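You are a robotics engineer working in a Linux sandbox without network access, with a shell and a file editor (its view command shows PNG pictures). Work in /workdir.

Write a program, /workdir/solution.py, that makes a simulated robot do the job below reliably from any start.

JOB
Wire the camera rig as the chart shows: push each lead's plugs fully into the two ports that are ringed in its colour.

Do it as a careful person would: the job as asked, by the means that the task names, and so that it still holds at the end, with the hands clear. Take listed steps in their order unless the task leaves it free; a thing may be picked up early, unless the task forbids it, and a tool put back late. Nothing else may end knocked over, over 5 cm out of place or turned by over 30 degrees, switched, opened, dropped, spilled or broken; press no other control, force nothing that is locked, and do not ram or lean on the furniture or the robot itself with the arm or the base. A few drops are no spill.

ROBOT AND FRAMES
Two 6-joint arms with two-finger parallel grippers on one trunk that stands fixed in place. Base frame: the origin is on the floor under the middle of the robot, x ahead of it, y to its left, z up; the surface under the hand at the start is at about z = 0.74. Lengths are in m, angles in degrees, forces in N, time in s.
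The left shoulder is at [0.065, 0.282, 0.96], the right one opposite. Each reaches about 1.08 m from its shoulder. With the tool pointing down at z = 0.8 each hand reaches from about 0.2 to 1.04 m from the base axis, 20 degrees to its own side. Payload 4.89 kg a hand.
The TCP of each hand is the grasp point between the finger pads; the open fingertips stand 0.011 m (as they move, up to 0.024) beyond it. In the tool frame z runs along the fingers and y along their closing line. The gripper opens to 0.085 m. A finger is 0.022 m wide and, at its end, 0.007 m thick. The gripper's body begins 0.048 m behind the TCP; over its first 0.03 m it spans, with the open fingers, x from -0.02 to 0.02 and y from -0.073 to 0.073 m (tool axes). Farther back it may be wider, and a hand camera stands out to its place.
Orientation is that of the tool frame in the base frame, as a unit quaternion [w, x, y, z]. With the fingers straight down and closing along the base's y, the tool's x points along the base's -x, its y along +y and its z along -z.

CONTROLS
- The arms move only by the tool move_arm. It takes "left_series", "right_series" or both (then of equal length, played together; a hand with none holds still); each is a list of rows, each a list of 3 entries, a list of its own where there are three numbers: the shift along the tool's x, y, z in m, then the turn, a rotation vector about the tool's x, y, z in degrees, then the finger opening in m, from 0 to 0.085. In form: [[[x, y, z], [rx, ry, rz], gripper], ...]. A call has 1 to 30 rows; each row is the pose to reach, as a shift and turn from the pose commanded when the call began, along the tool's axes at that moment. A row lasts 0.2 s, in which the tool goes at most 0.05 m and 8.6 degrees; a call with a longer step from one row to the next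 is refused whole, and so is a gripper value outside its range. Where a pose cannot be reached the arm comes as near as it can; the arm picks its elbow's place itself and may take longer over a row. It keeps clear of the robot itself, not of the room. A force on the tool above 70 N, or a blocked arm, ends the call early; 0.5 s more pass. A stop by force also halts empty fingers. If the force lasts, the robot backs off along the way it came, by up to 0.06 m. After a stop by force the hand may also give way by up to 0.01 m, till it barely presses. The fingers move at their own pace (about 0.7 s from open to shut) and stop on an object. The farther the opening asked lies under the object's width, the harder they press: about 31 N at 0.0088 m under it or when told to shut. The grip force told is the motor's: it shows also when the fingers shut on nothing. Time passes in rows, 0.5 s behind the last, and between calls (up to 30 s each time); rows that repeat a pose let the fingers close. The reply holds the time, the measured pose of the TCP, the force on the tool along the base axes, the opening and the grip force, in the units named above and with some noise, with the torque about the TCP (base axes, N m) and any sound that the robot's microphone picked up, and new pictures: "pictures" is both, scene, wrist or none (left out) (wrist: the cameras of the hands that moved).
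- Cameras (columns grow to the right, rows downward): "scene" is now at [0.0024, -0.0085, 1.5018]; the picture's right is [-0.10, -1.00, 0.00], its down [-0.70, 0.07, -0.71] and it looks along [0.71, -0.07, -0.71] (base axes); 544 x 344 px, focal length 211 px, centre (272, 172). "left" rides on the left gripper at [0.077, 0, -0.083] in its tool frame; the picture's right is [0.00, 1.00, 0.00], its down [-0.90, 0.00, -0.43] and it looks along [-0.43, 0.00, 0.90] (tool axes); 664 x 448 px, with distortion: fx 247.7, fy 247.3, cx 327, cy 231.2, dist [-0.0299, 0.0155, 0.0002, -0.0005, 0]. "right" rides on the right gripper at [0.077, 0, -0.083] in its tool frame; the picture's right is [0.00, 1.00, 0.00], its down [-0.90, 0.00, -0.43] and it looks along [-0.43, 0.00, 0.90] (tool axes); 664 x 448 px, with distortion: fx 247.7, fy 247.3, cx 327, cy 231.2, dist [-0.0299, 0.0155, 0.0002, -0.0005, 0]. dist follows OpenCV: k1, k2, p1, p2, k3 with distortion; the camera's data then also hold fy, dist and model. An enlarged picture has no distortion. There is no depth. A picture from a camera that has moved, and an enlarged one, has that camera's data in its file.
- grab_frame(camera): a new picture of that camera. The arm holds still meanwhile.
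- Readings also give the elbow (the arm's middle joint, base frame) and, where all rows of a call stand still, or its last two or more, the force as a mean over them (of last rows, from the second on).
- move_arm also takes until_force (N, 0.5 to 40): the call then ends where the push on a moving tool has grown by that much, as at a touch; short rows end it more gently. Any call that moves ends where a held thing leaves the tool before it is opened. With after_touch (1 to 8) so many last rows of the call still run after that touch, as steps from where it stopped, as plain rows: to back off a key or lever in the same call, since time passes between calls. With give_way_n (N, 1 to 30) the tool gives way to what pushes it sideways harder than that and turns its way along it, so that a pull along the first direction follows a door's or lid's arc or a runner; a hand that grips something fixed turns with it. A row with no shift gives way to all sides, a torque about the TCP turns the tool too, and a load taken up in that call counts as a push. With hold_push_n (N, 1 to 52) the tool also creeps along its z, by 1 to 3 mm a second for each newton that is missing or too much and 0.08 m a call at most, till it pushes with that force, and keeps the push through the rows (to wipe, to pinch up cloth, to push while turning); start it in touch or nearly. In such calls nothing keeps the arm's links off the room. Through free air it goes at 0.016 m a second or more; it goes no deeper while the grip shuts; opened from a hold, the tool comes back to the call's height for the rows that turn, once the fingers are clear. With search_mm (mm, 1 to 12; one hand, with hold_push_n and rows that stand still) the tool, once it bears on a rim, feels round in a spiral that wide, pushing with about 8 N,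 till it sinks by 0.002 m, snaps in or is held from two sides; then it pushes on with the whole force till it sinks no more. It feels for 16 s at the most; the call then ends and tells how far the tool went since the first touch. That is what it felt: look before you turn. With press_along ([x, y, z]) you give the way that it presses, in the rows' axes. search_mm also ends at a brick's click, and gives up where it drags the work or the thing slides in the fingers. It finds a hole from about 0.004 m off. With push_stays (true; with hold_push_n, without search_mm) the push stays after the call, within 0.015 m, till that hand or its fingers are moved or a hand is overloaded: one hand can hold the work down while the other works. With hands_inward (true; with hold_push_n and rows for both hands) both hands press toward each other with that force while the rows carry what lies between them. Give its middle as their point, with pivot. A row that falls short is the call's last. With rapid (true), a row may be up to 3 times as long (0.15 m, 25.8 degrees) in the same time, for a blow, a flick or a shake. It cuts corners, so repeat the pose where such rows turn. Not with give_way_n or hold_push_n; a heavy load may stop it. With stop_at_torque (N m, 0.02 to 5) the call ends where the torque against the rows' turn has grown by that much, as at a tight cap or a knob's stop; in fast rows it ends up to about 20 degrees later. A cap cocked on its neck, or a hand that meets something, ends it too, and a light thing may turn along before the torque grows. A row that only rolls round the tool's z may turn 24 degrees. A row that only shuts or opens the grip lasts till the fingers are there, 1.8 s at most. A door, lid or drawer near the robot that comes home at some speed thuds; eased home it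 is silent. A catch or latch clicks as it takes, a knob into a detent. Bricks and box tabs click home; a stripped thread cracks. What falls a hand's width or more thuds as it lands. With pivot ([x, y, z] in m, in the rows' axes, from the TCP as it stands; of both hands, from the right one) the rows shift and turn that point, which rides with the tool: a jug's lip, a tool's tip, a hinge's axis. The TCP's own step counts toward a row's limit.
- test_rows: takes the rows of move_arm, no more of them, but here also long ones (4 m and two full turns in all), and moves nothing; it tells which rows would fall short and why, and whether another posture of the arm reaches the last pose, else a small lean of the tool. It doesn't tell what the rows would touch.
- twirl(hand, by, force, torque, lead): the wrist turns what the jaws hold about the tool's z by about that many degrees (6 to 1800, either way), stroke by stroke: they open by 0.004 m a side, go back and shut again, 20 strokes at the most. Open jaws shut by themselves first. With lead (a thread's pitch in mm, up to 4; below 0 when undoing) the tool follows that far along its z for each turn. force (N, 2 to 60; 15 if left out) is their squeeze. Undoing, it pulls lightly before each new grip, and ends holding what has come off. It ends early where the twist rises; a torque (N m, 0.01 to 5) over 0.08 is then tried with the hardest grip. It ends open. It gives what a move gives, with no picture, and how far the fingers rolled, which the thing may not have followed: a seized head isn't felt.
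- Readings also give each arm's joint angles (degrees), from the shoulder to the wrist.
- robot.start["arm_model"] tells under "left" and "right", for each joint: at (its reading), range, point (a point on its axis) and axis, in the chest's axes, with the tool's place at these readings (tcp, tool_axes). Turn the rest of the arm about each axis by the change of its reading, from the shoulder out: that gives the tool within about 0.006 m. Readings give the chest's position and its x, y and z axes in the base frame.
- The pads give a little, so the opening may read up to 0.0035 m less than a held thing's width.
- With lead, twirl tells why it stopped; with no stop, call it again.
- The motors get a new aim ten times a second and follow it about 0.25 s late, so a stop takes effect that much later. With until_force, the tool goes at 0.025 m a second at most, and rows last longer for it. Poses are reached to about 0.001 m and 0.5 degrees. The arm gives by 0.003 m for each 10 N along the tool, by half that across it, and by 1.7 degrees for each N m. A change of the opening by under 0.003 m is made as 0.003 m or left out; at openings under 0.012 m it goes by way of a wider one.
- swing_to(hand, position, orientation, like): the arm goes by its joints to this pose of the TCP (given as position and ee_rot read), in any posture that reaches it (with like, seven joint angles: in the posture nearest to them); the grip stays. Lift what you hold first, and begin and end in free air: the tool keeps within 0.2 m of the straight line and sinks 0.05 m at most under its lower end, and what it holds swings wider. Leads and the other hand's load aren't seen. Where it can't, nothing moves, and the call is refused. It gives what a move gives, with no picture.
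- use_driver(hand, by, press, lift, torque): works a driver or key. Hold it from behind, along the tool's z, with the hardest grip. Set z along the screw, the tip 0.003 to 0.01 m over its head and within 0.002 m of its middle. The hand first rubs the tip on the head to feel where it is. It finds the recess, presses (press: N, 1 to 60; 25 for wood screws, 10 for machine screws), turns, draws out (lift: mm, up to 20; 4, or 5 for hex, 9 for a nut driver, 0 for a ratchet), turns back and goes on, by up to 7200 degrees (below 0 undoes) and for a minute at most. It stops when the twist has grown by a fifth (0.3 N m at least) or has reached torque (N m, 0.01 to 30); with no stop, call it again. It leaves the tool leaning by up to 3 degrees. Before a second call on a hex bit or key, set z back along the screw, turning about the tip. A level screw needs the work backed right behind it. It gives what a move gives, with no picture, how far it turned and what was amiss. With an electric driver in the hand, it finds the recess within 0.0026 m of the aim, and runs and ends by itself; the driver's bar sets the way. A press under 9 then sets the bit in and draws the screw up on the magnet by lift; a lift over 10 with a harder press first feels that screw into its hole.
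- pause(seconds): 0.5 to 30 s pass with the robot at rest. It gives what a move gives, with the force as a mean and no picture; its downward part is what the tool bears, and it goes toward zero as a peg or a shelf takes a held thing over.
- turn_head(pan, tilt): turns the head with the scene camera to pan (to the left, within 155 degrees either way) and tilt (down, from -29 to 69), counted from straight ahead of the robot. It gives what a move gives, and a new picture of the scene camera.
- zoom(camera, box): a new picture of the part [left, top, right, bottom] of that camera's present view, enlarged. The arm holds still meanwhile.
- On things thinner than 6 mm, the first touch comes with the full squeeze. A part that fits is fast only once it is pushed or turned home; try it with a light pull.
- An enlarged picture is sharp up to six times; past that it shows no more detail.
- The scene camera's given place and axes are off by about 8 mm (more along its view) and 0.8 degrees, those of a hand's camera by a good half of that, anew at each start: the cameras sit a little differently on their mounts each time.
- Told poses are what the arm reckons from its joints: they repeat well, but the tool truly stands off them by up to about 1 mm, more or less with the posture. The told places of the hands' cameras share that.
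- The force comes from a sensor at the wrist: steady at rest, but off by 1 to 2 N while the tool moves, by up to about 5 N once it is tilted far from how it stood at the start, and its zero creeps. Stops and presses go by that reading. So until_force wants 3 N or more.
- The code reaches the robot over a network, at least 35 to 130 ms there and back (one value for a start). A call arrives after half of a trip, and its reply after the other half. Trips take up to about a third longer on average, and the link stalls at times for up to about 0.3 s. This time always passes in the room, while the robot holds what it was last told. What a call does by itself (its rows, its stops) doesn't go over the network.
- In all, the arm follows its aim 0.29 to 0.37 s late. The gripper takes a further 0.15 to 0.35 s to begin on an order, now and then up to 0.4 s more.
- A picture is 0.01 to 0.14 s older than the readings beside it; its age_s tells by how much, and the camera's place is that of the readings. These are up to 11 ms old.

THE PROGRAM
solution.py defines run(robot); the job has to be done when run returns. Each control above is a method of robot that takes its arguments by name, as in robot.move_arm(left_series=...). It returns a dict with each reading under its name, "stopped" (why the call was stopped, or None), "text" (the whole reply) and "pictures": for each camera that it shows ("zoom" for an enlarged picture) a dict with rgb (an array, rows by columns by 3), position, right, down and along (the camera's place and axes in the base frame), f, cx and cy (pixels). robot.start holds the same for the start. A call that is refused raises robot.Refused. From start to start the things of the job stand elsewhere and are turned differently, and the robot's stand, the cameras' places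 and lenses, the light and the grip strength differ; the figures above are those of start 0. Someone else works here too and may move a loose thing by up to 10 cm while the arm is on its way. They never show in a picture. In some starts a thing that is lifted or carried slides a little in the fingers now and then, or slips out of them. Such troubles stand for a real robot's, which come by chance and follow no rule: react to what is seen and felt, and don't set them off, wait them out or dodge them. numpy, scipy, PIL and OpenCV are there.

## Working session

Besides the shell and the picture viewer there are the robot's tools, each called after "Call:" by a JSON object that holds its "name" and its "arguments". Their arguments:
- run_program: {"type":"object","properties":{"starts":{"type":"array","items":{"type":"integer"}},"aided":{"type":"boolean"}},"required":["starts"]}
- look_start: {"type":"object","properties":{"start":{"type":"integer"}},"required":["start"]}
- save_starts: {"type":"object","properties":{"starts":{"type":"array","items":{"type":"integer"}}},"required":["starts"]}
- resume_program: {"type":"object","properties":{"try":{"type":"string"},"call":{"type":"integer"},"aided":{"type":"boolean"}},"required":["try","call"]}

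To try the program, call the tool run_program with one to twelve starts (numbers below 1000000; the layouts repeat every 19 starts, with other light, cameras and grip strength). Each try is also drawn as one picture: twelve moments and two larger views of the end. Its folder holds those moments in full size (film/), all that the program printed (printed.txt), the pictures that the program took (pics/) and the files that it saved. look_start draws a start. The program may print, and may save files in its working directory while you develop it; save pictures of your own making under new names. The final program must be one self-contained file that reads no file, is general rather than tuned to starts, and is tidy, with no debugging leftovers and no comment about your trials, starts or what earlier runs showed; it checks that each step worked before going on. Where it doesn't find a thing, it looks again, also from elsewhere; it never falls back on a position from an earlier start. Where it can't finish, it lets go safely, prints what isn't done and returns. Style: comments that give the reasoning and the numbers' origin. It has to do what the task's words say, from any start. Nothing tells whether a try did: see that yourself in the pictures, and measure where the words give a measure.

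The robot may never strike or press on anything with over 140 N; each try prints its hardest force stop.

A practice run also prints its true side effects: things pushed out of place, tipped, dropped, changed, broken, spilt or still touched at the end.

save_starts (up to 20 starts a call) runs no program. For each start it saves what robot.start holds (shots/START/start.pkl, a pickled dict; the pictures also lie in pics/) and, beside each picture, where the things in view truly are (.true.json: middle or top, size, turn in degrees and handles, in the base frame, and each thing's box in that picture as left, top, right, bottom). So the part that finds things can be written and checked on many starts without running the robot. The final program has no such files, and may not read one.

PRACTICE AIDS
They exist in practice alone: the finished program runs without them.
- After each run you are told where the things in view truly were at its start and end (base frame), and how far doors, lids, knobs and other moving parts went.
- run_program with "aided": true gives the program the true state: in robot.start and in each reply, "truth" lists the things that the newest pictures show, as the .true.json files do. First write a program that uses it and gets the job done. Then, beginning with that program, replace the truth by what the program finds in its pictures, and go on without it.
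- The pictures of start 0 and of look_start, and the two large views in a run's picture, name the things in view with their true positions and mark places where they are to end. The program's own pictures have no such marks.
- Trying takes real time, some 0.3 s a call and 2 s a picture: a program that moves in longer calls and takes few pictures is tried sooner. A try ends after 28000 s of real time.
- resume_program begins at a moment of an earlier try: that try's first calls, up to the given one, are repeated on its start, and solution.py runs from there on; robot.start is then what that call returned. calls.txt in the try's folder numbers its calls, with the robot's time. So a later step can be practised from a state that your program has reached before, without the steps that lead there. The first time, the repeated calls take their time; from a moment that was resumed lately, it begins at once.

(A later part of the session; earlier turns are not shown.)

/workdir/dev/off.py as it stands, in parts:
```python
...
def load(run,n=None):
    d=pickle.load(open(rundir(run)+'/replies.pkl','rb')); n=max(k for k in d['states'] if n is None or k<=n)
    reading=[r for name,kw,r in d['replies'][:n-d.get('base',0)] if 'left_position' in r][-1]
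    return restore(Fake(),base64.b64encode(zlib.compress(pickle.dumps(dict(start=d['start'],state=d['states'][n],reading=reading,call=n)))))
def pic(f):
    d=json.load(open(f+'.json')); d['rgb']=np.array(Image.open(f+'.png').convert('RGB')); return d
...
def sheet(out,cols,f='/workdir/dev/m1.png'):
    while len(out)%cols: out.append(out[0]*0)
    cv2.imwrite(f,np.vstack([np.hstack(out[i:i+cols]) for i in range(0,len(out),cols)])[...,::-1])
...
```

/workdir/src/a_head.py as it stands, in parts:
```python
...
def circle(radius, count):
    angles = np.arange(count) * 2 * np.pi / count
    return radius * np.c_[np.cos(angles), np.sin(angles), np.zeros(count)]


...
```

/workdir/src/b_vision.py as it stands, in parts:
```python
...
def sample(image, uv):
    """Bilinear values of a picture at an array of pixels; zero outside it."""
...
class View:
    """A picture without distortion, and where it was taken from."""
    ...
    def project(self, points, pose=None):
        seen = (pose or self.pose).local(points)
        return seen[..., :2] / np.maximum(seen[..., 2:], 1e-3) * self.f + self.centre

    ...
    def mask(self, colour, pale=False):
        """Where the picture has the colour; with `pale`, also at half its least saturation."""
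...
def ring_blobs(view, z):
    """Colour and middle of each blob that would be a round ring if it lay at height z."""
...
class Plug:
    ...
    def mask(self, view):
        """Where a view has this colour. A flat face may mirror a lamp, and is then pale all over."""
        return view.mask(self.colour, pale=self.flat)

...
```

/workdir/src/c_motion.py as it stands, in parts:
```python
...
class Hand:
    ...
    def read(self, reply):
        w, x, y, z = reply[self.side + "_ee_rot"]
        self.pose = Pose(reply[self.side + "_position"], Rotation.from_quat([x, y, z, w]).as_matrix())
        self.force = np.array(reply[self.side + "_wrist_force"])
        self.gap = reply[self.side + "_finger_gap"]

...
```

```bash
cd /workdir; for s in 19 22 24 25 28 30 37; do echo "== $s"; grep -E "INJECT|slipped|DONE|lying .*share (0\.[5-9]|1)" runs/014_start$s/log.txt | awk '/INJECT drop|INJECT slip/{print; f=2; next} /INJECT rig found/{print; next} f&&/lying/{print; f=0} f&&/DONE/{print; f=0}' | sed -E 's/mid \[[^]]* ([0-9.]+) *\]/z \1/; s/np.float64//g; s/([0-9]\.[0-9]{4})[0-9]+/\1/g' | cut -c1-120; done
```

```text
== 19
  57.2 #40 INJECT rig found ((0.0007), (0.0051))
 103.2 #70 INJECT drop yellow at [-57. 251.  29.] gap 0.0
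 104.8 #73 lying yellow left z 0.7535 rig [-61. 236.] tail 21 pitch 8 roll 0 share 1.00
 123.5 #85 INJECT drop yellow at [ 20. 160.  41.] gap 0.0
 125.5 #88 lying yellow left z 0.7567 rig [ -5. 185.] tail 25 pitch 4 roll 1 share 0.96
 186.3 #130 INJECT slip in push at 5.4 gap 0.016
 206.7 #146 DONE ('blue', 'device')
 234.4 #163 INJECT drop red at [ 67. -74.  44.] gap 0.0
 236.8 #166 lying red right z 0.7484 rig [ -24. -246.] tail 31 pitch -5 roll 0 share 1.00
 286.2 #200 INJECT rig found ((0.0001), (0.0113))
 308.4 #213 INJECT slip in push at 5.7 gap 0.0119
 327.5 #229 INJECT slip in push at 11.4 gap 0.0119
 349.9 #246 DONE ('orange', 'device')
 436.5 #305 INJECT rig found ((0.0001), (0.1783))
 608.4 #423 INJECT drop orange at [  -2. -124.   26.] gap 0.0
 610.4 #426 lying orange right z 0.7892 rig [  -7. -135.] tail -22 pitch -2 roll 1 share 0.92
 661.5 #463 INJECT slip in push at 6.8 gap 0.0
 707.3 #494 lying purple left z 0.7682 rig [ 56. -27.] tail 11 pitch -19 roll 2 share 0.90
 727.1 #505 INJECT drop purple at [-134.  -23.   -2.] gap 0.0
 729.9 #508 lying purple left z 0.7527 rig [-58.  -0.] tail -51 pitch -9 roll 0 share 0.88
 748.3 #520 INJECT drop purple at [-67.   8.  -3.] gap 0.0
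 750.9 #523 lying purple left z 0.7551 rig [-49.  -1.] tail -48 pitch -15 roll 2 share 0.88
 769.4 #535 INJECT drop purple at [-29. -33.  23.] gap 0.0
 777.3 #542 lying red right z 0.6743 rig [ 75. -89.] tail -86 pitch -1 roll 1 share 0.56
== 22
  93.0 #66 INJECT drop yellow at [-31. 264.  31.] gap 0.0
  94.8 #69 lying yellow left z 0.7503 rig [-34. 256.] tail 21 pitch -12 roll 0 share 0.94
 142.3 #104 INJECT rig found ((0.0001), (0.0542))
 224.1 #160 INJECT drop orange at [  12. -197.   41.] gap 0.0
 225.8 #163 lying orange right z 0.7523 rig [ -15. -192.] tail -33 pitch -17 roll 1 share 0.96
 346.7 #257 INJECT rig found ((0.0005), (0.1171))
 437.7 #321 INJECT rig found ((0.0002), (0.0640))
 459.2 #335 INJECT slip in push at 5.9 gap 0.012
 480.1 #352 DONE ('yellow', 'hub')
 548.3 #405 INJECT drop purple at [ -8. 179.  41.] gap 0.0
 550.2 #408 lying purple left z 0.7556 rig [ 15. 181.] tail -22 pitch -36 roll 1 share 0.99
== 24
  55.3 #41 INJECT drop purple at [ 26. 126.  40.] gap 0.0
  57.1 #44 lying purple left z 0.7626 rig [ 41. 113.] tail 63 pitch -13 roll 1 share 0.69
  76.7 #62 INJECT drop yellow at [103. 106.  42.] gap 0.0
  78.7 #65 lying yellow left z 0.7664 rig [ 51. 151.] tail 61 pitch 29 roll 1 share 0.74
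 141.4 #115 INJECT slip in push at 8.4 gap 0.0
 181.7 #142 lying red right z 0.7483 rig [   7. -238.] tail 35 pitch -7 roll 0 share 1.00
 191.9 #150 INJECT rig found ((0.0011), (0.0355))
 265.4 #206 INJECT rig found ((0.0003), (0.0619))
 273.1 #210 INJECT drop green at [  32. -250.   35.] gap 0.0
 274.6 #213 lying green right z 0.7539 rig [  25. -243.] tail -29 pitch -6 roll 6 share 1.00
 300.3 #232 INJECT slip in push at 8.2 gap 0.0
 340.4 #259 lying green right z 0.7506 rig [  50. -325.] tail 33 pitch -1 roll 4 share 1.00
 457.7 #337 INJECT drop blue at [-43. 349.  -9.] gap 0.0
 459.6 #340 lying blue left z 0.754 rig [-16. 340.] tail -30 pitch -0 roll 88 share 1.00
 475.3 #352 INJECT drop blue at [-21. 305.   9.] gap 0.0
 477.6 #355 lying blue left z 0.7535 rig [ -1. 292.] tail -22 pitch 4 roll 86 share 0.97
 492.2 #366 INJECT drop blue at [-29. 300.  -8.] gap 0.0
 493.9 #369 lying blue left z 0.7535 rig [-13. 295.] tail -24 pitch 4 roll 85 share 0.99
 509.0 #381 INJECT drop blue at [-24. 295.  -6.] gap 0.0
 511.0 #384 lying yellow left z 0.7633 rig [ 53. 149.] tail 79 pitch 7 roll 0 share 0.81
 612.7 #478 INJECT rig found ((0.0005), (0.0498))
 724.2 #602 INJECT drop yellow at [-1. 30. 80.] gap 0.0
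 726.6 #605 lying purple left z 0.7491 rig [-38. 256.] tail -2 pitch -6 roll 0 share 0.96
 836.0 #696 INJECT rig found ((0.0007), (0.0353))
 873.1 #724 INJECT rig found ((0.0004), (0.0011))
== 25
  47.7 #36 INJECT rig found ((0.0006), (0.0267))
 133.6 #101 INJECT slip in push at 4.5 gap 0.0159
 152.6 #119 DONE ('blue', 'device')
 184.6 #142 INJECT slip in push at 8.6 gap 0.0
 223.0 #169 lying red right z 0.7476 rig [   4. -231.] tail 32 pitch -8 roll 0 share 1.00
 283.1 #214 INJECT slip in push at 12.2 gap 0.0
 322.2 #240 lying orange right z 0.7502 rig [  10. -294.] tail 27 pitch -5 roll 1 share 1.00
 331.4 #248 INJECT rig found ((0.0007), (0.1116))
 351.3 #262 INJECT slip in push at 5.3 gap 0.0119
 371.1 #279 DONE ('orange', 'device')
 438.7 #330 INJECT rig found ((0.0008), (0.1005))
 483.2 #359 INJECT drop blue at [-11. 357. -11.] gap 0.0
 485.3 #362 lying blue left z 0.7534 rig [ 11. 339.] tail -34 pitch 0 roll 88 share 0.99
 507.9 #376 INJECT drop blue at [  2. 195.  22.] gap 0.0
 515.8 #382 lying blue left z 0.7551 rig [  1. 184.] tail -10 pitch -5 roll 85 share 0.83
 561.5 #420 INJECT rig found ((0.0003), (0.0269))
 679.2 #510 INJECT rig found ((0.0002), (0.0107))
 700.5 #524 INJECT slip in push at 4.3 gap 0.0119
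 720.7 #543 DONE ('purple', 'hub')
 871.4 #680 INJECT rig found ((0.0003), (0.0548))
== 28
  91.3 #66 INJECT rig found ((4.1696e-05), (0.0393))
 102.2 #71 INJECT drop yellow at [ 76. 129.  40.] gap 0.0
 104.2 #74 lying yellow left z 0.762 rig [ 41. 146.] tail 79 pitch 4 roll 0 share 0.87
 153.6 #114 INJECT rig found ((0.0013), (0.0752))
 162.3 #118 INJECT drop red at [ 93. -52.  48.] gap 0.0
 164.7 #121 lying red right z 0.7565 rig [ 62. -23.] tail 12 pitch 19 roll 3 share 0.76
 211.7 #161 INJECT rig found ((0.0006), (0.1326))
 323.4 #238 INJECT drop green at [-12. -98.  24.] gap 0.0
 326.1 #241 lying green right z 0.7936 rig [ -9. -80.] tail -27 pitch 2 roll 75 share 0.97
 412.5 #303 INJECT rig found ((0.0016), (0.6559))
 431.4 #315 INJECT slip in push at 6.3 gap 0.0121
 457.5 #335 INJECT slip in push at 5.1 gap 0.0121
 480.2 #351 DONE ('blue', 'hub')
 509.2 #376 INJECT drop orange at [ -13. -299.  -10.] gap 0.0
 511.1 #379 lying orange right z 0.7496 rig [   4. -287.] tail 29 pitch -4 roll 0 share 1.00
 565.5 #417 INJECT drop purple at [-64. 197. -12.] gap 0.0
 567.4 #420 lying purple left z 0.748 rig [-50. 193.] tail -16 pitch -3 roll 0 share 0.97
== 30
 123.1 #89 INJECT rig found ((0.0003), (0.0289))
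 131.1 #93 INJECT drop blue at [ 32. 285.  35.] gap 0.0
 132.7 #96 lying blue left z 0.7562 rig [ 17. 288.] tail 29 pitch -13 roll 4 share 1.00
 142.7 #104 INJECT rig found ((0.0002), (0.0048))
 177.9 #129 INJECT rig found ((0.0004), (0.0206))
 197.8 #142 INJECT slip in push at 4.3 gap 0.012
 215.8 #157 INJECT slip in push at 4.4 gap 0.012
 236.2 #173 DONE ('red', 'device')
 251.4 #185 INJECT rig found ((0.0002), (0.0074))
 272.9 #199 INJECT slip in push at 4.5 gap 0.012
 293.5 #217 INJECT slip in push at 5.7 gap 0.012
 316.4 #237 DONE ('orange', 'device')
 465.9 #340 INJECT rig found ((0.0004), (0.0292))
 485.2 #353 INJECT slip in push at 5.0 gap 0.016
 506.1 #371 DONE ('blue', 'hub')
 568.1 #415 INJECT drop orange at [  -5. -280.   -4.] gap 0.0
 570.4 #418 lying orange right z 0.7503 rig [  10. -271.] tail 35 pitch -3 roll 0 share 1.00
 599.0 #438 INJECT slip in push at 9.1 gap 0.0
 640.4 #464 lying orange right z 0.7863 rig [ 22. -44.] tail -19 pitch 14 roll 1 share 0.89
== 37
  58.7 #40 INJECT drop purple at [51. 92. 40.] gap 0.0
  60.8 #43 lying purple left z 0.7617 rig [41. 68.] tail 16 pitch -7 roll 0 share 0.77
  87.8 #66 INJECT rig found ((0.0001), (0.0056))
 133.6 #97 INJECT drop blue at [-37. 330.  17.] gap 0.0
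 135.4 #100 lying blue left z 0.7503 rig [-37. 328.] tail 17 pitch 1 roll 0 share 0.99
 192.0 #138 INJECT drop red at [ -11. -137.   45.] gap 0.0
 193.9 #141 lying red right z 0.791 rig [ -28. -126.] tail -21 pitch 12 roll 3 share 0.91
 224.1 #163 INJECT rig found ((0.0005), (0.0512))
 230.3 #167 INJECT drop red at [-105. -143.    6.] gap 0.0
 232.2 #170 lying red right z 0.7498 rig [ -96. -142.] tail 7 pitch 7 roll 1 share 0.95
 318.3 #231 INJECT rig found ((0.0005), (0.0321))
 341.5 #245 INJECT slip in push at 5.0 gap 0.016
 363.7 #263 DONE ('green', 'device')
 422.6 #304 INJECT drop green at [-22. -82.  21.] gap 0.0
 425.3 #307 lying green right z 0.7594 rig [-50. -55.] tail -20 pitch -34 roll 47 share 1.00
 441.7 #318 INJECT drop green at [-80. -62. -10.] gap 0.0
 444.0 #322 lying green right z 0.7566 rig [-61. -64.] tail -20 pitch -33 roll 54 share 1.00
 454.6 #330 INJECT rig found ((0.0001), (0.0293))
 564.4 #403 INJECT slip in push at 8.0 gap 0.0
 609.5 #430 lying blue left z 0.7965 rig [ 1. 96.] tail 22 pitch -2 roll 8 share 0.98
 626.0 #444 INJECT drop yellow at [  3. 288.   1.] gap 0.0
 628.2 #447 lying yellow left z 0.7518 rig [ 13. 278.] tail -26 pitch -2 roll 0 share 1.00
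 648.1 #459 INJECT drop yellow at [-0. 30. 81.] gap 0.0
 653.1 #466 lying yellow left z 0.7996 rig [20. 24.] tail 37 pitch -14 roll 1 share 0.83
 725.6 #517 INJECT rig found ((0.0003), (0.0784))
 742.4 #528 INJECT slip in push at 12.4 gap 0.0
 752.5 #535 lying orange right z 0.7518 rig [  -1. -290.] tail 35 pitch -4 roll 0 share 1.00
 838.8 #597 INJECT slip in push at 8.0 gap 0.0
 882.4 #624 lying purple left z 0.7697 rig [55. 60.] tail -3 pitch 15 roll 3 share 0.77
```

```bash
cd /workdir && cat > dev/t9.py <<'E'
exec(open('/workdir/dev/off.py').read())
out=[]
for f in sorted(glob.glob('/workdir/runs/014_start27/pics/*_zoom.png'))[:4]:
    v=View(pic(f[:-4]),'x'); b=ring_blobs(v,0.7855); print(f[-12:],[(c[:2],tuple((p[:2]*1000).round().astype(int).tolist())) for c,p in b])
    out.append(cv2.resize((v.rgb*255).astype(np.uint8),(664,448)))
sheet(out,2)
E
python3 dev/t9.py
```

```text
001_zoom.png [('re', (781, -57)), ('re', (901, 21)), ('or', (779, 31)), ('or', (910, -40)), ('ye', (779, 74)), ('ye', (907, 148)), ('ye', (1071, 158)), ('gr', (779, 119)), ('bl', (779, 162)), ('bl', (909, 192)), ('pu', (780, -14)), ('pu', (916, 87))]
003_zoom.png [('re', (899, 24)), ('re', (779, -51)), ('or', (909, -40)), ('or', (779, 36)), ('ye', (907, 148)), ('ye', (778, 80)), ('gr', (778, 123)), ('bl', (907, 193)), ('bl', (778, 168)), ('pu', (917, 86)), ('pu', (778, -8))]
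005_zoom.png [('re', (908, 34)), ('re', (787, -47)), ('or', (787, 41)), ('ye', (916, 165)), ('ye', (786, 84)), ('gr', (787, 128)), ('bl', (919, 210)), ('bl', (787, 171)), ('bl', (659, 398)), ('pu', (927, 108)), ('pu', (787, -3))]
006_zoom.png [('re', (781, -58)), ('re', (901, 20)), ('or', (779, 30)), ('or', (910, -40)), ('ye', (779, 74)), ('ye', (909, 148)), ('ye', (1071, 158)), ('gr', (779, 119)), ('bl', (779, 162)), ('bl', (909, 192)), ('pu', (780, -14)), ('pu', (916, 87))]
```

View /workdir/dev/m1.png

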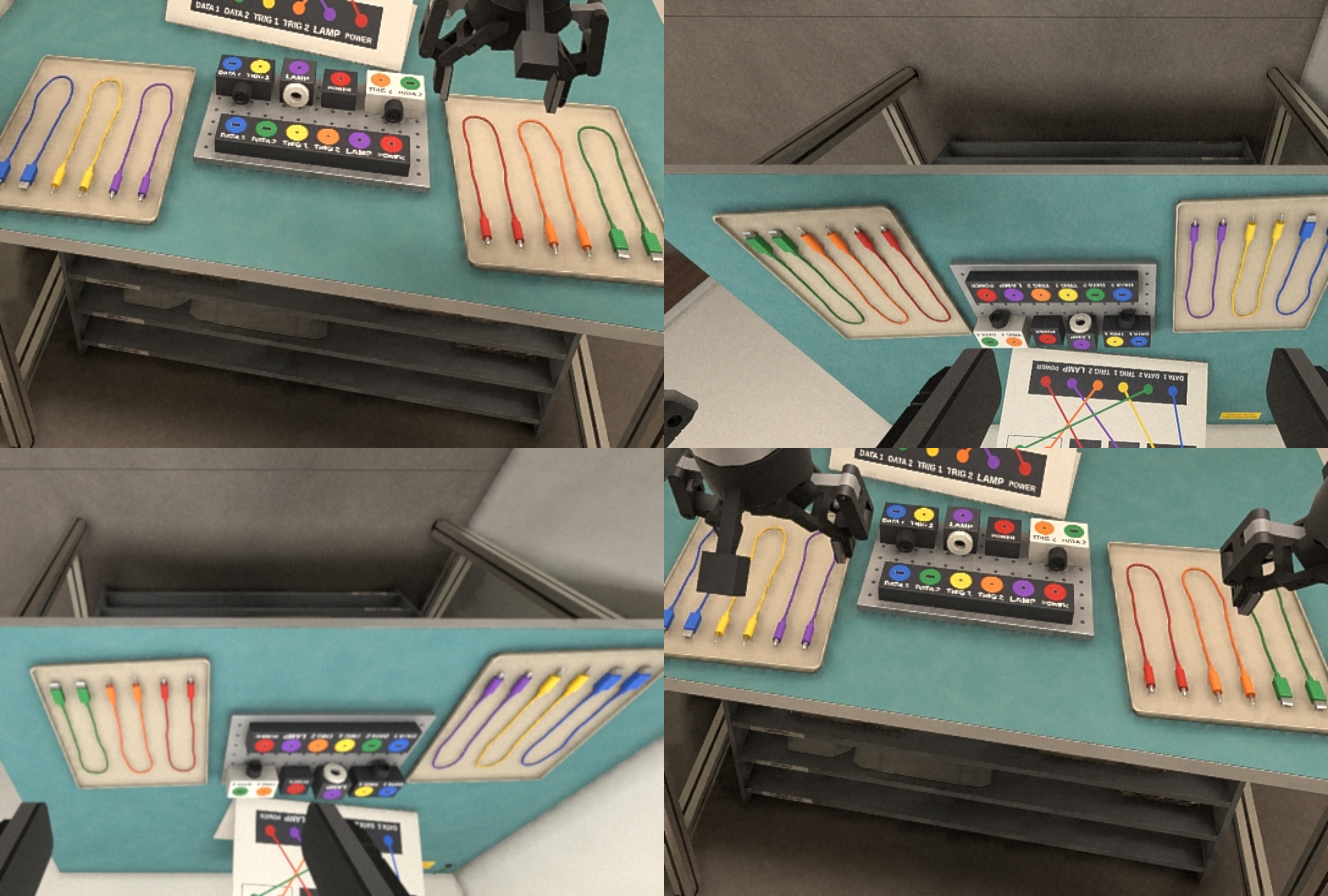

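```bash
cd /workdir && cat > dev/t9.py <<'E'
exec(open('/workdir/dev/off.py').read())
out=[]
for f in sorted(glob.glob('/workdir/runs/014_start27/pics/*_zoom.png'))[:3]:
    v=View(pic(f[:-4]),'x')
    for p in ([.9003,-.0735,.7917],[.786,.128,.7797],[.70,.06,.74]):
        uv=v.project(np.array(p)+circle(.0105,8)); print(f[-12:],np.median(sample(v.hsv,uv),0).round(2),np.median(sample(v.rgb,uv),0).round(2))
    c=v.project(np.array([.9003,-.0735,.7917]))
    for im in (v.rgb,v.mask('green')[...,None].repeat(3,2)):
        out.append(cv2.resize((cv2.getRectSubPix(im,(60,60),tuple(c))*255).astype(np.uint8),(200,200),interpolation=0))
sheet(out,6)
E
python3 dev/t9.py
```

```text
001_zoom.png [98.11  0.23  0.82] [0.7  0.81 0.65]
001_zoom.png [113.93   0.39   0.43] [0.3  0.42 0.3 ]
001_zoom.png [164.66   0.27   0.58] [0.43 0.58 0.54]
003_zoom.png [119.51   0.32   0.64] [0.4  0.62 0.41]
003_zoom.png [130.28   0.45   0.53] [0.28 0.54 0.33]
003_zoom.png [173.79   0.3    0.54] [0.37 0.54 0.52]
005_zoom.png [123.65   0.27   0.76] [0.57 0.76 0.59]
005_zoom.png [132.54   0.41   0.55] [0.3  0.54 0.37]
005_zoom.png [178.88   0.32   0.64] [0.44 0.64 0.64]
```

View /workdir/dev/m1.png

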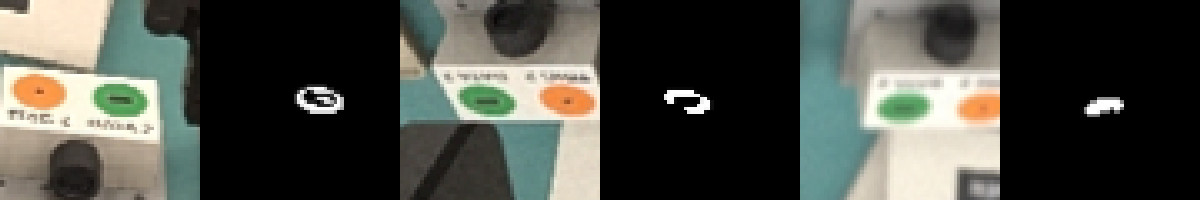

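Call:
{"name": "save_starts", "arguments": {"starts": [1000,1001,1002,1003,1004,1005,1006,1007,1008,1009,1010,1011,1012,1013,1014,1015,1016,1017,1018,1019]}}

```text
shots/1000: start.pkl, pics/000_scene.true.json, pics/000_right.true.json, pics/000_left.true.json
shots/1001: start.pkl, pics/000_scene.true.json, pics/000_right.true.json, pics/000_left.true.json
shots/1002: start.pkl, pics/000_scene.true.json, pics/000_right.true.json, pics/000_left.true.json
shots/1003: start.pkl, pics/000_scene.true.json, pics/000_right.true.json, pics/000_left.true.json
shots/1004: start.pkl, pics/000_scene.true.json, pics/000_right.true.json, pics/000_left.true.json
shots/1005: start.pkl, pics/000_scene.true.json, pics/000_right.true.json, pics/000_left.true.json
shots/1006: start.pkl, pics/000_scene.true.json, pics/000_right.true.json, pics/000_left.true.json
shots/1007: start.pkl, pics/000_scene.true.json, pics/000_right.true.json, pics/000_left.true.json
shots/1008: start.pkl, pics/000_scene.true.json, pics/000_right.true.json, pics/000_left.true.json
shots/1009: start.pkl, pics/000_scene.true.json, pics/000_right.true.json, pics/000_left.true.json
shots/1010: start.pkl, pics/000_scene.true.json, pics/000_right.true.json, pics/000_left.true.json
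shots/1011: start.pkl, pics/000_scene.true.json, pics/000_right.true.json, pics/000_left.true.json
shots/1012: start.pkl, pics/000_scene.true.json, pics/000_right.true.json, pics/000_left.true.json
shots/1013: start.pkl, pics/000_scene.true.json, pics/000_right.true.json, pics/000_left.true.json
shots/1014: start.pkl, pics/000_scene.true.json, pics/000_right.true.json, pics/000_left.true.json
shots/1015: start.pkl, pics/000_scene.true.json, pics/000_right.true.json, pics/000_left.true.json
shots/1016: start.pkl, pics/000_scene.true.json, pics/000_right.true.json, pics/000_left.true.json
shots/1017: start.pkl, pics/000_scene.true.json, pics/000_right.true.json, pics/000_left.true.json
shots/1018: start.pkl, pics/000_scene.true.json, pics/000_right.true.json, pics/000_left.true.json
shots/1019: start.pkl, pics/000_scene.true.json, pics/000_right.true.json, pics/000_left.true.json
```

Call:
{"name": "save_starts", "arguments": {"starts": [1020,1021,1022,1023,1024,1025,1026,1027,1028,1029,1030,1031,1032,1033,1034,1035,1036,1037,1038,1039]}}

```text
shots/1020: start.pkl, pics/000_scene.true.json, pics/000_right.true.json, pics/000_left.true.json
shots/1021: start.pkl, pics/000_scene.true.json, pics/000_right.true.json, pics/000_left.true.json
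shots/1022: start.pkl, pics/000_scene.true.json, pics/000_right.true.json, pics/000_left.true.json
shots/1023: start.pkl, pics/000_scene.true.json, pics/000_right.true.json, pics/000_left.true.json
shots/1024: start.pkl, pics/000_scene.true.json, pics/000_right.true.json, pics/000_left.true.json
shots/1025: start.pkl, pics/000_scene.true.json, pics/000_right.true.json, pics/000_left.true.json
shots/1026: start.pkl, pics/000_scene.true.json, pics/000_right.true.json, pics/000_left.true.json
shots/1027: start.pkl, pics/000_scene.true.json, pics/000_right.true.json, pics/000_left.true.json
shots/1028: start.pkl, pics/000_scene.true.json, pics/000_right.true.json, pics/000_left.true.json
shots/1029: start.pkl, pics/000_scene.true.json, pics/000_right.true.json, pics/000_left.true.json
shots/1030: start.pkl, pics/000_scene.true.json, pics/000_right.true.json, pics/000_left.true.json
shots/1031: start.pkl, pics/000_scene.true.json, pics/000_right.true.json, pics/000_left.true.json
shots/1032: start.pkl, pics/000_scene.true.json, pics/000_right.true.json, pics/000_left.true.json
shots/1033: start.pkl, pics/000_scene.true.json, pics/000_right.true.json, pics/000_left.true.json
shots/1034: start.pkl, pics/000_scene.true.json, pics/000_right.true.json, pics/000_left.true.json
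shots/1035: start.pkl, pics/000_scene.true.json, pics/000_right.true.json, pics/000_left.true.json
shots/1036: start.pkl, pics/000_scene.true.json, pics/000_right.true.json, pics/000_left.true.json
shots/1037: start.pkl, pics/000_scene.true.json, pics/000_right.true.json, pics/000_left.true.json
shots/1038: start.pkl, pics/000_scene.true.json, pics/000_right.true.json, pics/000_left.true.json
shots/1039: start.pkl, pics/000_scene.true.json, pics/000_right.true.json, pics/000_left.true.json
```

Call:
{"name": "save_starts", "arguments": {"starts": [1040,1041,1042,1043,1044,1045,1046,1047,1048,1049,1050,1051,1052,1053,1054,1055,1056,1057,1058,1059]}}

```text
shots/1040: start.pkl, pics/000_scene.true.json, pics/000_right.true.json, pics/000_left.true.json
shots/1041: start.pkl, pics/000_scene.true.json, pics/000_right.true.json, pics/000_left.true.json
shots/1042: start.pkl, pics/000_scene.true.json, pics/000_right.true.json, pics/000_left.true.json
shots/1043: start.pkl, pics/000_scene.true.json, pics/000_right.true.json, pics/000_left.true.json
shots/1044: start.pkl, pics/000_scene.true.json, pics/000_right.true.json, pics/000_left.true.json
shots/1045: start.pkl, pics/000_scene.true.json, pics/000_right.true.json, pics/000_left.true.json
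shots/1046: start.pkl, pics/000_scene.true.json, pics/000_right.true.json, pics/000_left.true.json
shots/1047: start.pkl, pics/000_scene.true.json, pics/000_right.true.json, pics/000_left.true.json
shots/1048: start.pkl, pics/000_scene.true.json, pics/000_right.true.json, pics/000_left.true.json
shots/1049: start.pkl, pics/000_scene.true.json, pics/000_right.true.json, pics/000_left.true.json
shots/1050: start.pkl, pics/000_scene.true.json, pics/000_right.true.json, pics/000_left.true.json
shots/1051: start.pkl, pics/000_scene.true.json, pics/000_right.true.json, pics/000_left.true.json
shots/1052: start.pkl, pics/000_scene.true.json, pics/000_right.true.json, pics/000_left.true.json
shots/1053: start.pkl, pics/000_scene.true.json, pics/000_right.true.json, pics/000_left.true.json
shots/1054: start.pkl, pics/000_scene.true.json, pics/000_right.true.json, pics/000_left.true.json
shots/1055: start.pkl, pics/000_scene.true.json, pics/000_right.true.json, pics/000_left.true.json
shots/1056: start.pkl, pics/000_scene.true.json, pics/000_right.true.json, pics/000_left.true.json
shots/1057: start.pkl, pics/000_scene.true.json, pics/000_right.true.json, pics/000_left.true.json
shots/1058: start.pkl, pics/000_scene.true.json, pics/000_right.true.json, pics/000_left.true.json
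shots/1059: start.pkl, pics/000_scene.true.json, pics/000_right.true.json, pics/000_left.true.json
```

Call:
{"name": "save_starts", "arguments": {"starts": [1060,1061,1062,1063,1064,1065,1066,1067,1068,1069,1070,1071,1072,1073,1074,1075,1076,1077,1078,1079]}}

```text
shots/1060: start.pkl, pics/000_scene.true.json, pics/000_right.true.json, pics/000_left.true.json
shots/1061: start.pkl, pics/000_scene.true.json, pics/000_right.true.json, pics/000_left.true.json
shots/1062: start.pkl, pics/000_scene.true.json, pics/000_right.true.json, pics/000_left.true.json
shots/1063: start.pkl, pics/000_scene.true.json, pics/000_right.true.json, pics/000_left.true.json
shots/1064: start.pkl, pics/000_scene.true.json, pics/000_right.true.json, pics/000_left.true.json
shots/1065: start.pkl, pics/000_scene.true.json, pics/000_right.true.json, pics/000_left.true.json
shots/1066: start.pkl, pics/000_scene.true.json, pics/000_right.true.json, pics/000_left.true.json
shots/1067: start.pkl, pics/000_scene.true.json, pics/000_right.true.json, pics/000_left.true.json
shots/1068: start.pkl, pics/000_scene.true.json, pics/000_right.true.json, pics/000_left.true.json
shots/1069: start.pkl, pics/000_scene.true.json, pics/000_right.true.json, pics/000_left.true.json
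shots/1070: start.pkl, pics/000_scene.true.json, pics/000_right.true.json, pics/000_left.true.json
shots/1071: start.pkl, pics/000_scene.true.json, pics/000_right.true.json, pics/000_left.true.json
shots/1072: start.pkl, pics/000_scene.true.json, pics/000_right.true.json, pics/000_left.true.json
shots/1073: start.pkl, pics/000_scene.true.json, pics/000_right.true.json, pics/000_left.true.json
shots/1074: start.pkl, pics/000_scene.true.json, pics/000_right.true.json, pics/000_left.true.json
shots/1075: start.pkl, pics/000_scene.true.json, pics/000_right.true.json, pics/000_left.true.json
shots/1076: start.pkl, pics/000_scene.true.json, pics/000_right.true.json, pics/000_left.true.json
shots/1077: start.pkl, pics/000_scene.true.json, pics/000_right.true.json, pics/000_left.true.json
shots/1078: start.pkl, pics/000_scene.true.json, pics/000_right.true.json, pics/000_left.true.json
shots/1079: start.pkl, pics/000_scene.true.json, pics/000_right.true.json, pics/000_left.true.json
```

```bash
cd /workdir && cat dev/col.py | head -40; ls -R shots/1000; python3 -c "
import pickle
d=pickle.load(open('/workdir/shots/1000/start.pkl','rb')); print({k:(v if k!='rgb' else v.shape) for k,v in d['pictures']['left'].items()})"
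```

```text
import numpy as np, pickle, cv2, json
np.set_printoptions(precision=3,suppress=True,linewidth=200)
def proj(p,X):
    R=np.stack([p['right'],p['down'],p['along']],1); x=(np.array(X)-p['position'])@R
    K=np.array([[p['f'],0,p['cx']],[0,p.get('fy',p['f']),p['cy']],[0,0,1]])
    return cv2.projectPoints(x.reshape(-1,3),np.zeros(3),np.zeros(3),K,np.array(p.get('dist',np.zeros(5))))[0].reshape(-1,2)
S={}
for i in range(19):
    s=pickle.load(open(f'shots/{i}/start.pkl','rb'))
    from scipy.spatial.transform import Rotation as Rot
    line=f"{i} "
    for c in('left','right'):
        p=s['pictures'][c]; q=s[c+'_ee_rot']; R=Rot.from_quat([*q[1:],q[0]]).as_matrix()
        line+=f"{c} f={p['f']} {p['rgb'].shape[:2]} m={R.T@(p['position']-s[c+'_position'])} al={R.T@p['along']} tcp={np.array(s[c+'_position'])} "
        hsv=cv2.cvtColor(p['rgb'].astype(np.float32)/255,cv2.COLOR_RGB2HSV)
        for t in json.load(open(f'shots/{i}/pics/000_{c}.true.json'))['things']:
            if 'plug' in t['name'] and 'box' in t:
                l,tp,r,b=t['box']
                if l<5 or r>660 or (c=='left')!=(t['centre'][1]>0.1): continue
                w=hsv[max(tp-3,0):b+3,l-3:r+3].reshape(-1,3); k=np.argsort(-(w[:,1]*w[:,2]))[:len(w)//8]
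                h=w[k,0]; h=(h+30)%360-30
                S.setdefault(t['name'],[]).append([np.median(h),*np.median(w[k,1:],0)])
                k=np.argsort((w[:,1]))[len(w)//8:len(w)//3]; S.setdefault('tray',[]).append(np.median(w[k],0))
        m=(abs(hsv[...,0]-175)<35)&(hsv[...,1]>0.12)
        S.setdefault('table',[]).append(np.median(hsv[m],0))
    if i<8: print(line, s['pictures']['scene']['f'], s['pictures']['scene']['position'])
for k,v in S.items():
    v=np.array(v); print(k,len(v),np.percentile(v,[0,5,50,95,100],axis=0).T.tolist().__repr__()[:0],*np.percentile(v,[0,5,50,95,100],axis=0).T)
shots/1000:
pics
start.pkl

shots/1000/pics:
000_left.json
000_left.png
000_left.true.json
000_right.json
000_right.png
000_right.true.json
000_scene.json
000_scene.png
000_scene.true.json
{'position': array([0.4563, 0.345 , 1.1603]), 'right': array([-4.e-04,  1.e+00, -7.e-04]), 'down': array([9.025e-01, 6.000e-04, 4.307e-01]), 'along': array([ 4.307e-01, -5.000e-04, -9.025e-01]), 'f': 247.7, 'cx': 327.0, 'cy': 231.2, 'fy': 247.3, 'dist': array([-0.0299,  0.0155,  0.0002, -0.0005,  0.    ]), 'model': 'radial', 'age_s': 0.042, 'rgb': (448, 664, 3)}
```

```bash
cd /workdir; ls; wc -l src/*.py; cat build.py; cat dev/col.py
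```

```text
build.py
dev
pics
runs
shots
solution.py
src
start0
  150 src/a_head.py
  533 src/b_vision.py
  295 src/c_motion.py
  503 src/d_job.py
  149 src/e_run.py
 1630 total
"""python3 build.py final | python3 build.py dev/main.py [run call]"""
import sys,glob,pickle,zlib,base64,re
src=''.join(open(f).read() for f in sorted(glob.glob('/workdir/src/[a-e]_*.py')))
if sys.argv[1]=='final':
    src=''.join(l for l in src.splitlines(True) if not l.rstrip().endswith('#DEV'))
else:
    src+='\n'+open('/workdir/dev/hooks.py').read()
    if len(sys.argv)>2:
        d=pickle.load(open('/workdir/runs/%s/replies.pkl'%sys.argv[2],'rb')); n=int(sys.argv[3])
        reading=[r for name,kw,r in d['replies'][:n-d.get('base',0)] if 'left_position' in r][-1]
        src+='BLOB=%r\n'%base64.b64encode(zlib.compress(pickle.dumps(dict(start=d['start'],state=d['states'][n],reading=reading,call=n))))
    src+=open(sys.argv[1]).read()
open('/workdir/solution.py','w').write(src); compile(src,'solution.py','exec')
import numpy as np, pickle, cv2, json
np.set_printoptions(precision=3,suppress=True,linewidth=200)
def proj(p,X):
    R=np.stack([p['right'],p['down'],p['along']],1); x=(np.array(X)-p['position'])@R
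    K=np.array([[p['f'],0,p['cx']],[0,p.get('fy',p['f']),p['cy']],[0,0,1]])
    return cv2.projectPoints(x.reshape(-1,3),np.zeros(3),np.zeros(3),K,np.array(p.get('dist',np.zeros(5))))[0].reshape(-1,2)
S={}
for i in range(19):
    s=pickle.load(open(f'shots/{i}/start.pkl','rb'))
    from scipy.spatial.transform import Rotation as Rot
    line=f"{i} "
    for c in('left','right'):
        p=s['pictures'][c]; q=s[c+'_ee_rot']; R=Rot.from_quat([*q[1:],q[0]]).as_matrix()
        line+=f"{c} f={p['f']} {p['rgb'].shape[:2]} m={R.T@(p['position']-s[c+'_position'])} al={R.T@p['along']} tcp={np.array(s[c+'_position'])} "
        hsv=cv2.cvtColor(p['rgb'].astype(np.float32)/255,cv2.COLOR_RGB2HSV)
        for t in json.load(open(f'shots/{i}/pics/000_{c}.true.json'))['things']:
            if 'plug' in t['name'] and 'box' in t:
                l,tp,r,b=t['box']
                if l<5 or r>660 or (c=='left')!=(t['centre'][1]>0.1): continue
                w=hsv[max(tp-3,0):b+3,l-3:r+3].reshape(-1,3); k=np.argsort(-(w[:,1]*w[:,2]))[:len(w)//8]
                h=w[k,0]; h=(h+30)%360-30
                S.setdefault(t['name'],[]).append([np.median(h),*np.median(w[k,1:],0)])
                k=np.argsort((w[:,1]))[len(w)//8:len(w)//3]; S.setdefault('tray',[]).append(np.median(w[k],0))
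        m=(abs(hsv[...,0]-175)<35)&(hsv[...,1]>0.12)
        S.setdefault('table',[]).append(np.median(hsv[m],0))
    if i<8: print(line, s['pictures']['scene']['f'], s['pictures']['scene']['position'])
for k,v in S.items():
    v=np.array(v); print(k,len(v),np.percentile(v,[0,5,50,95,100],axis=0).T.tolist().__repr__()[:0],*np.percentile(v,[0,5,50,95,100],axis=0).T)
```

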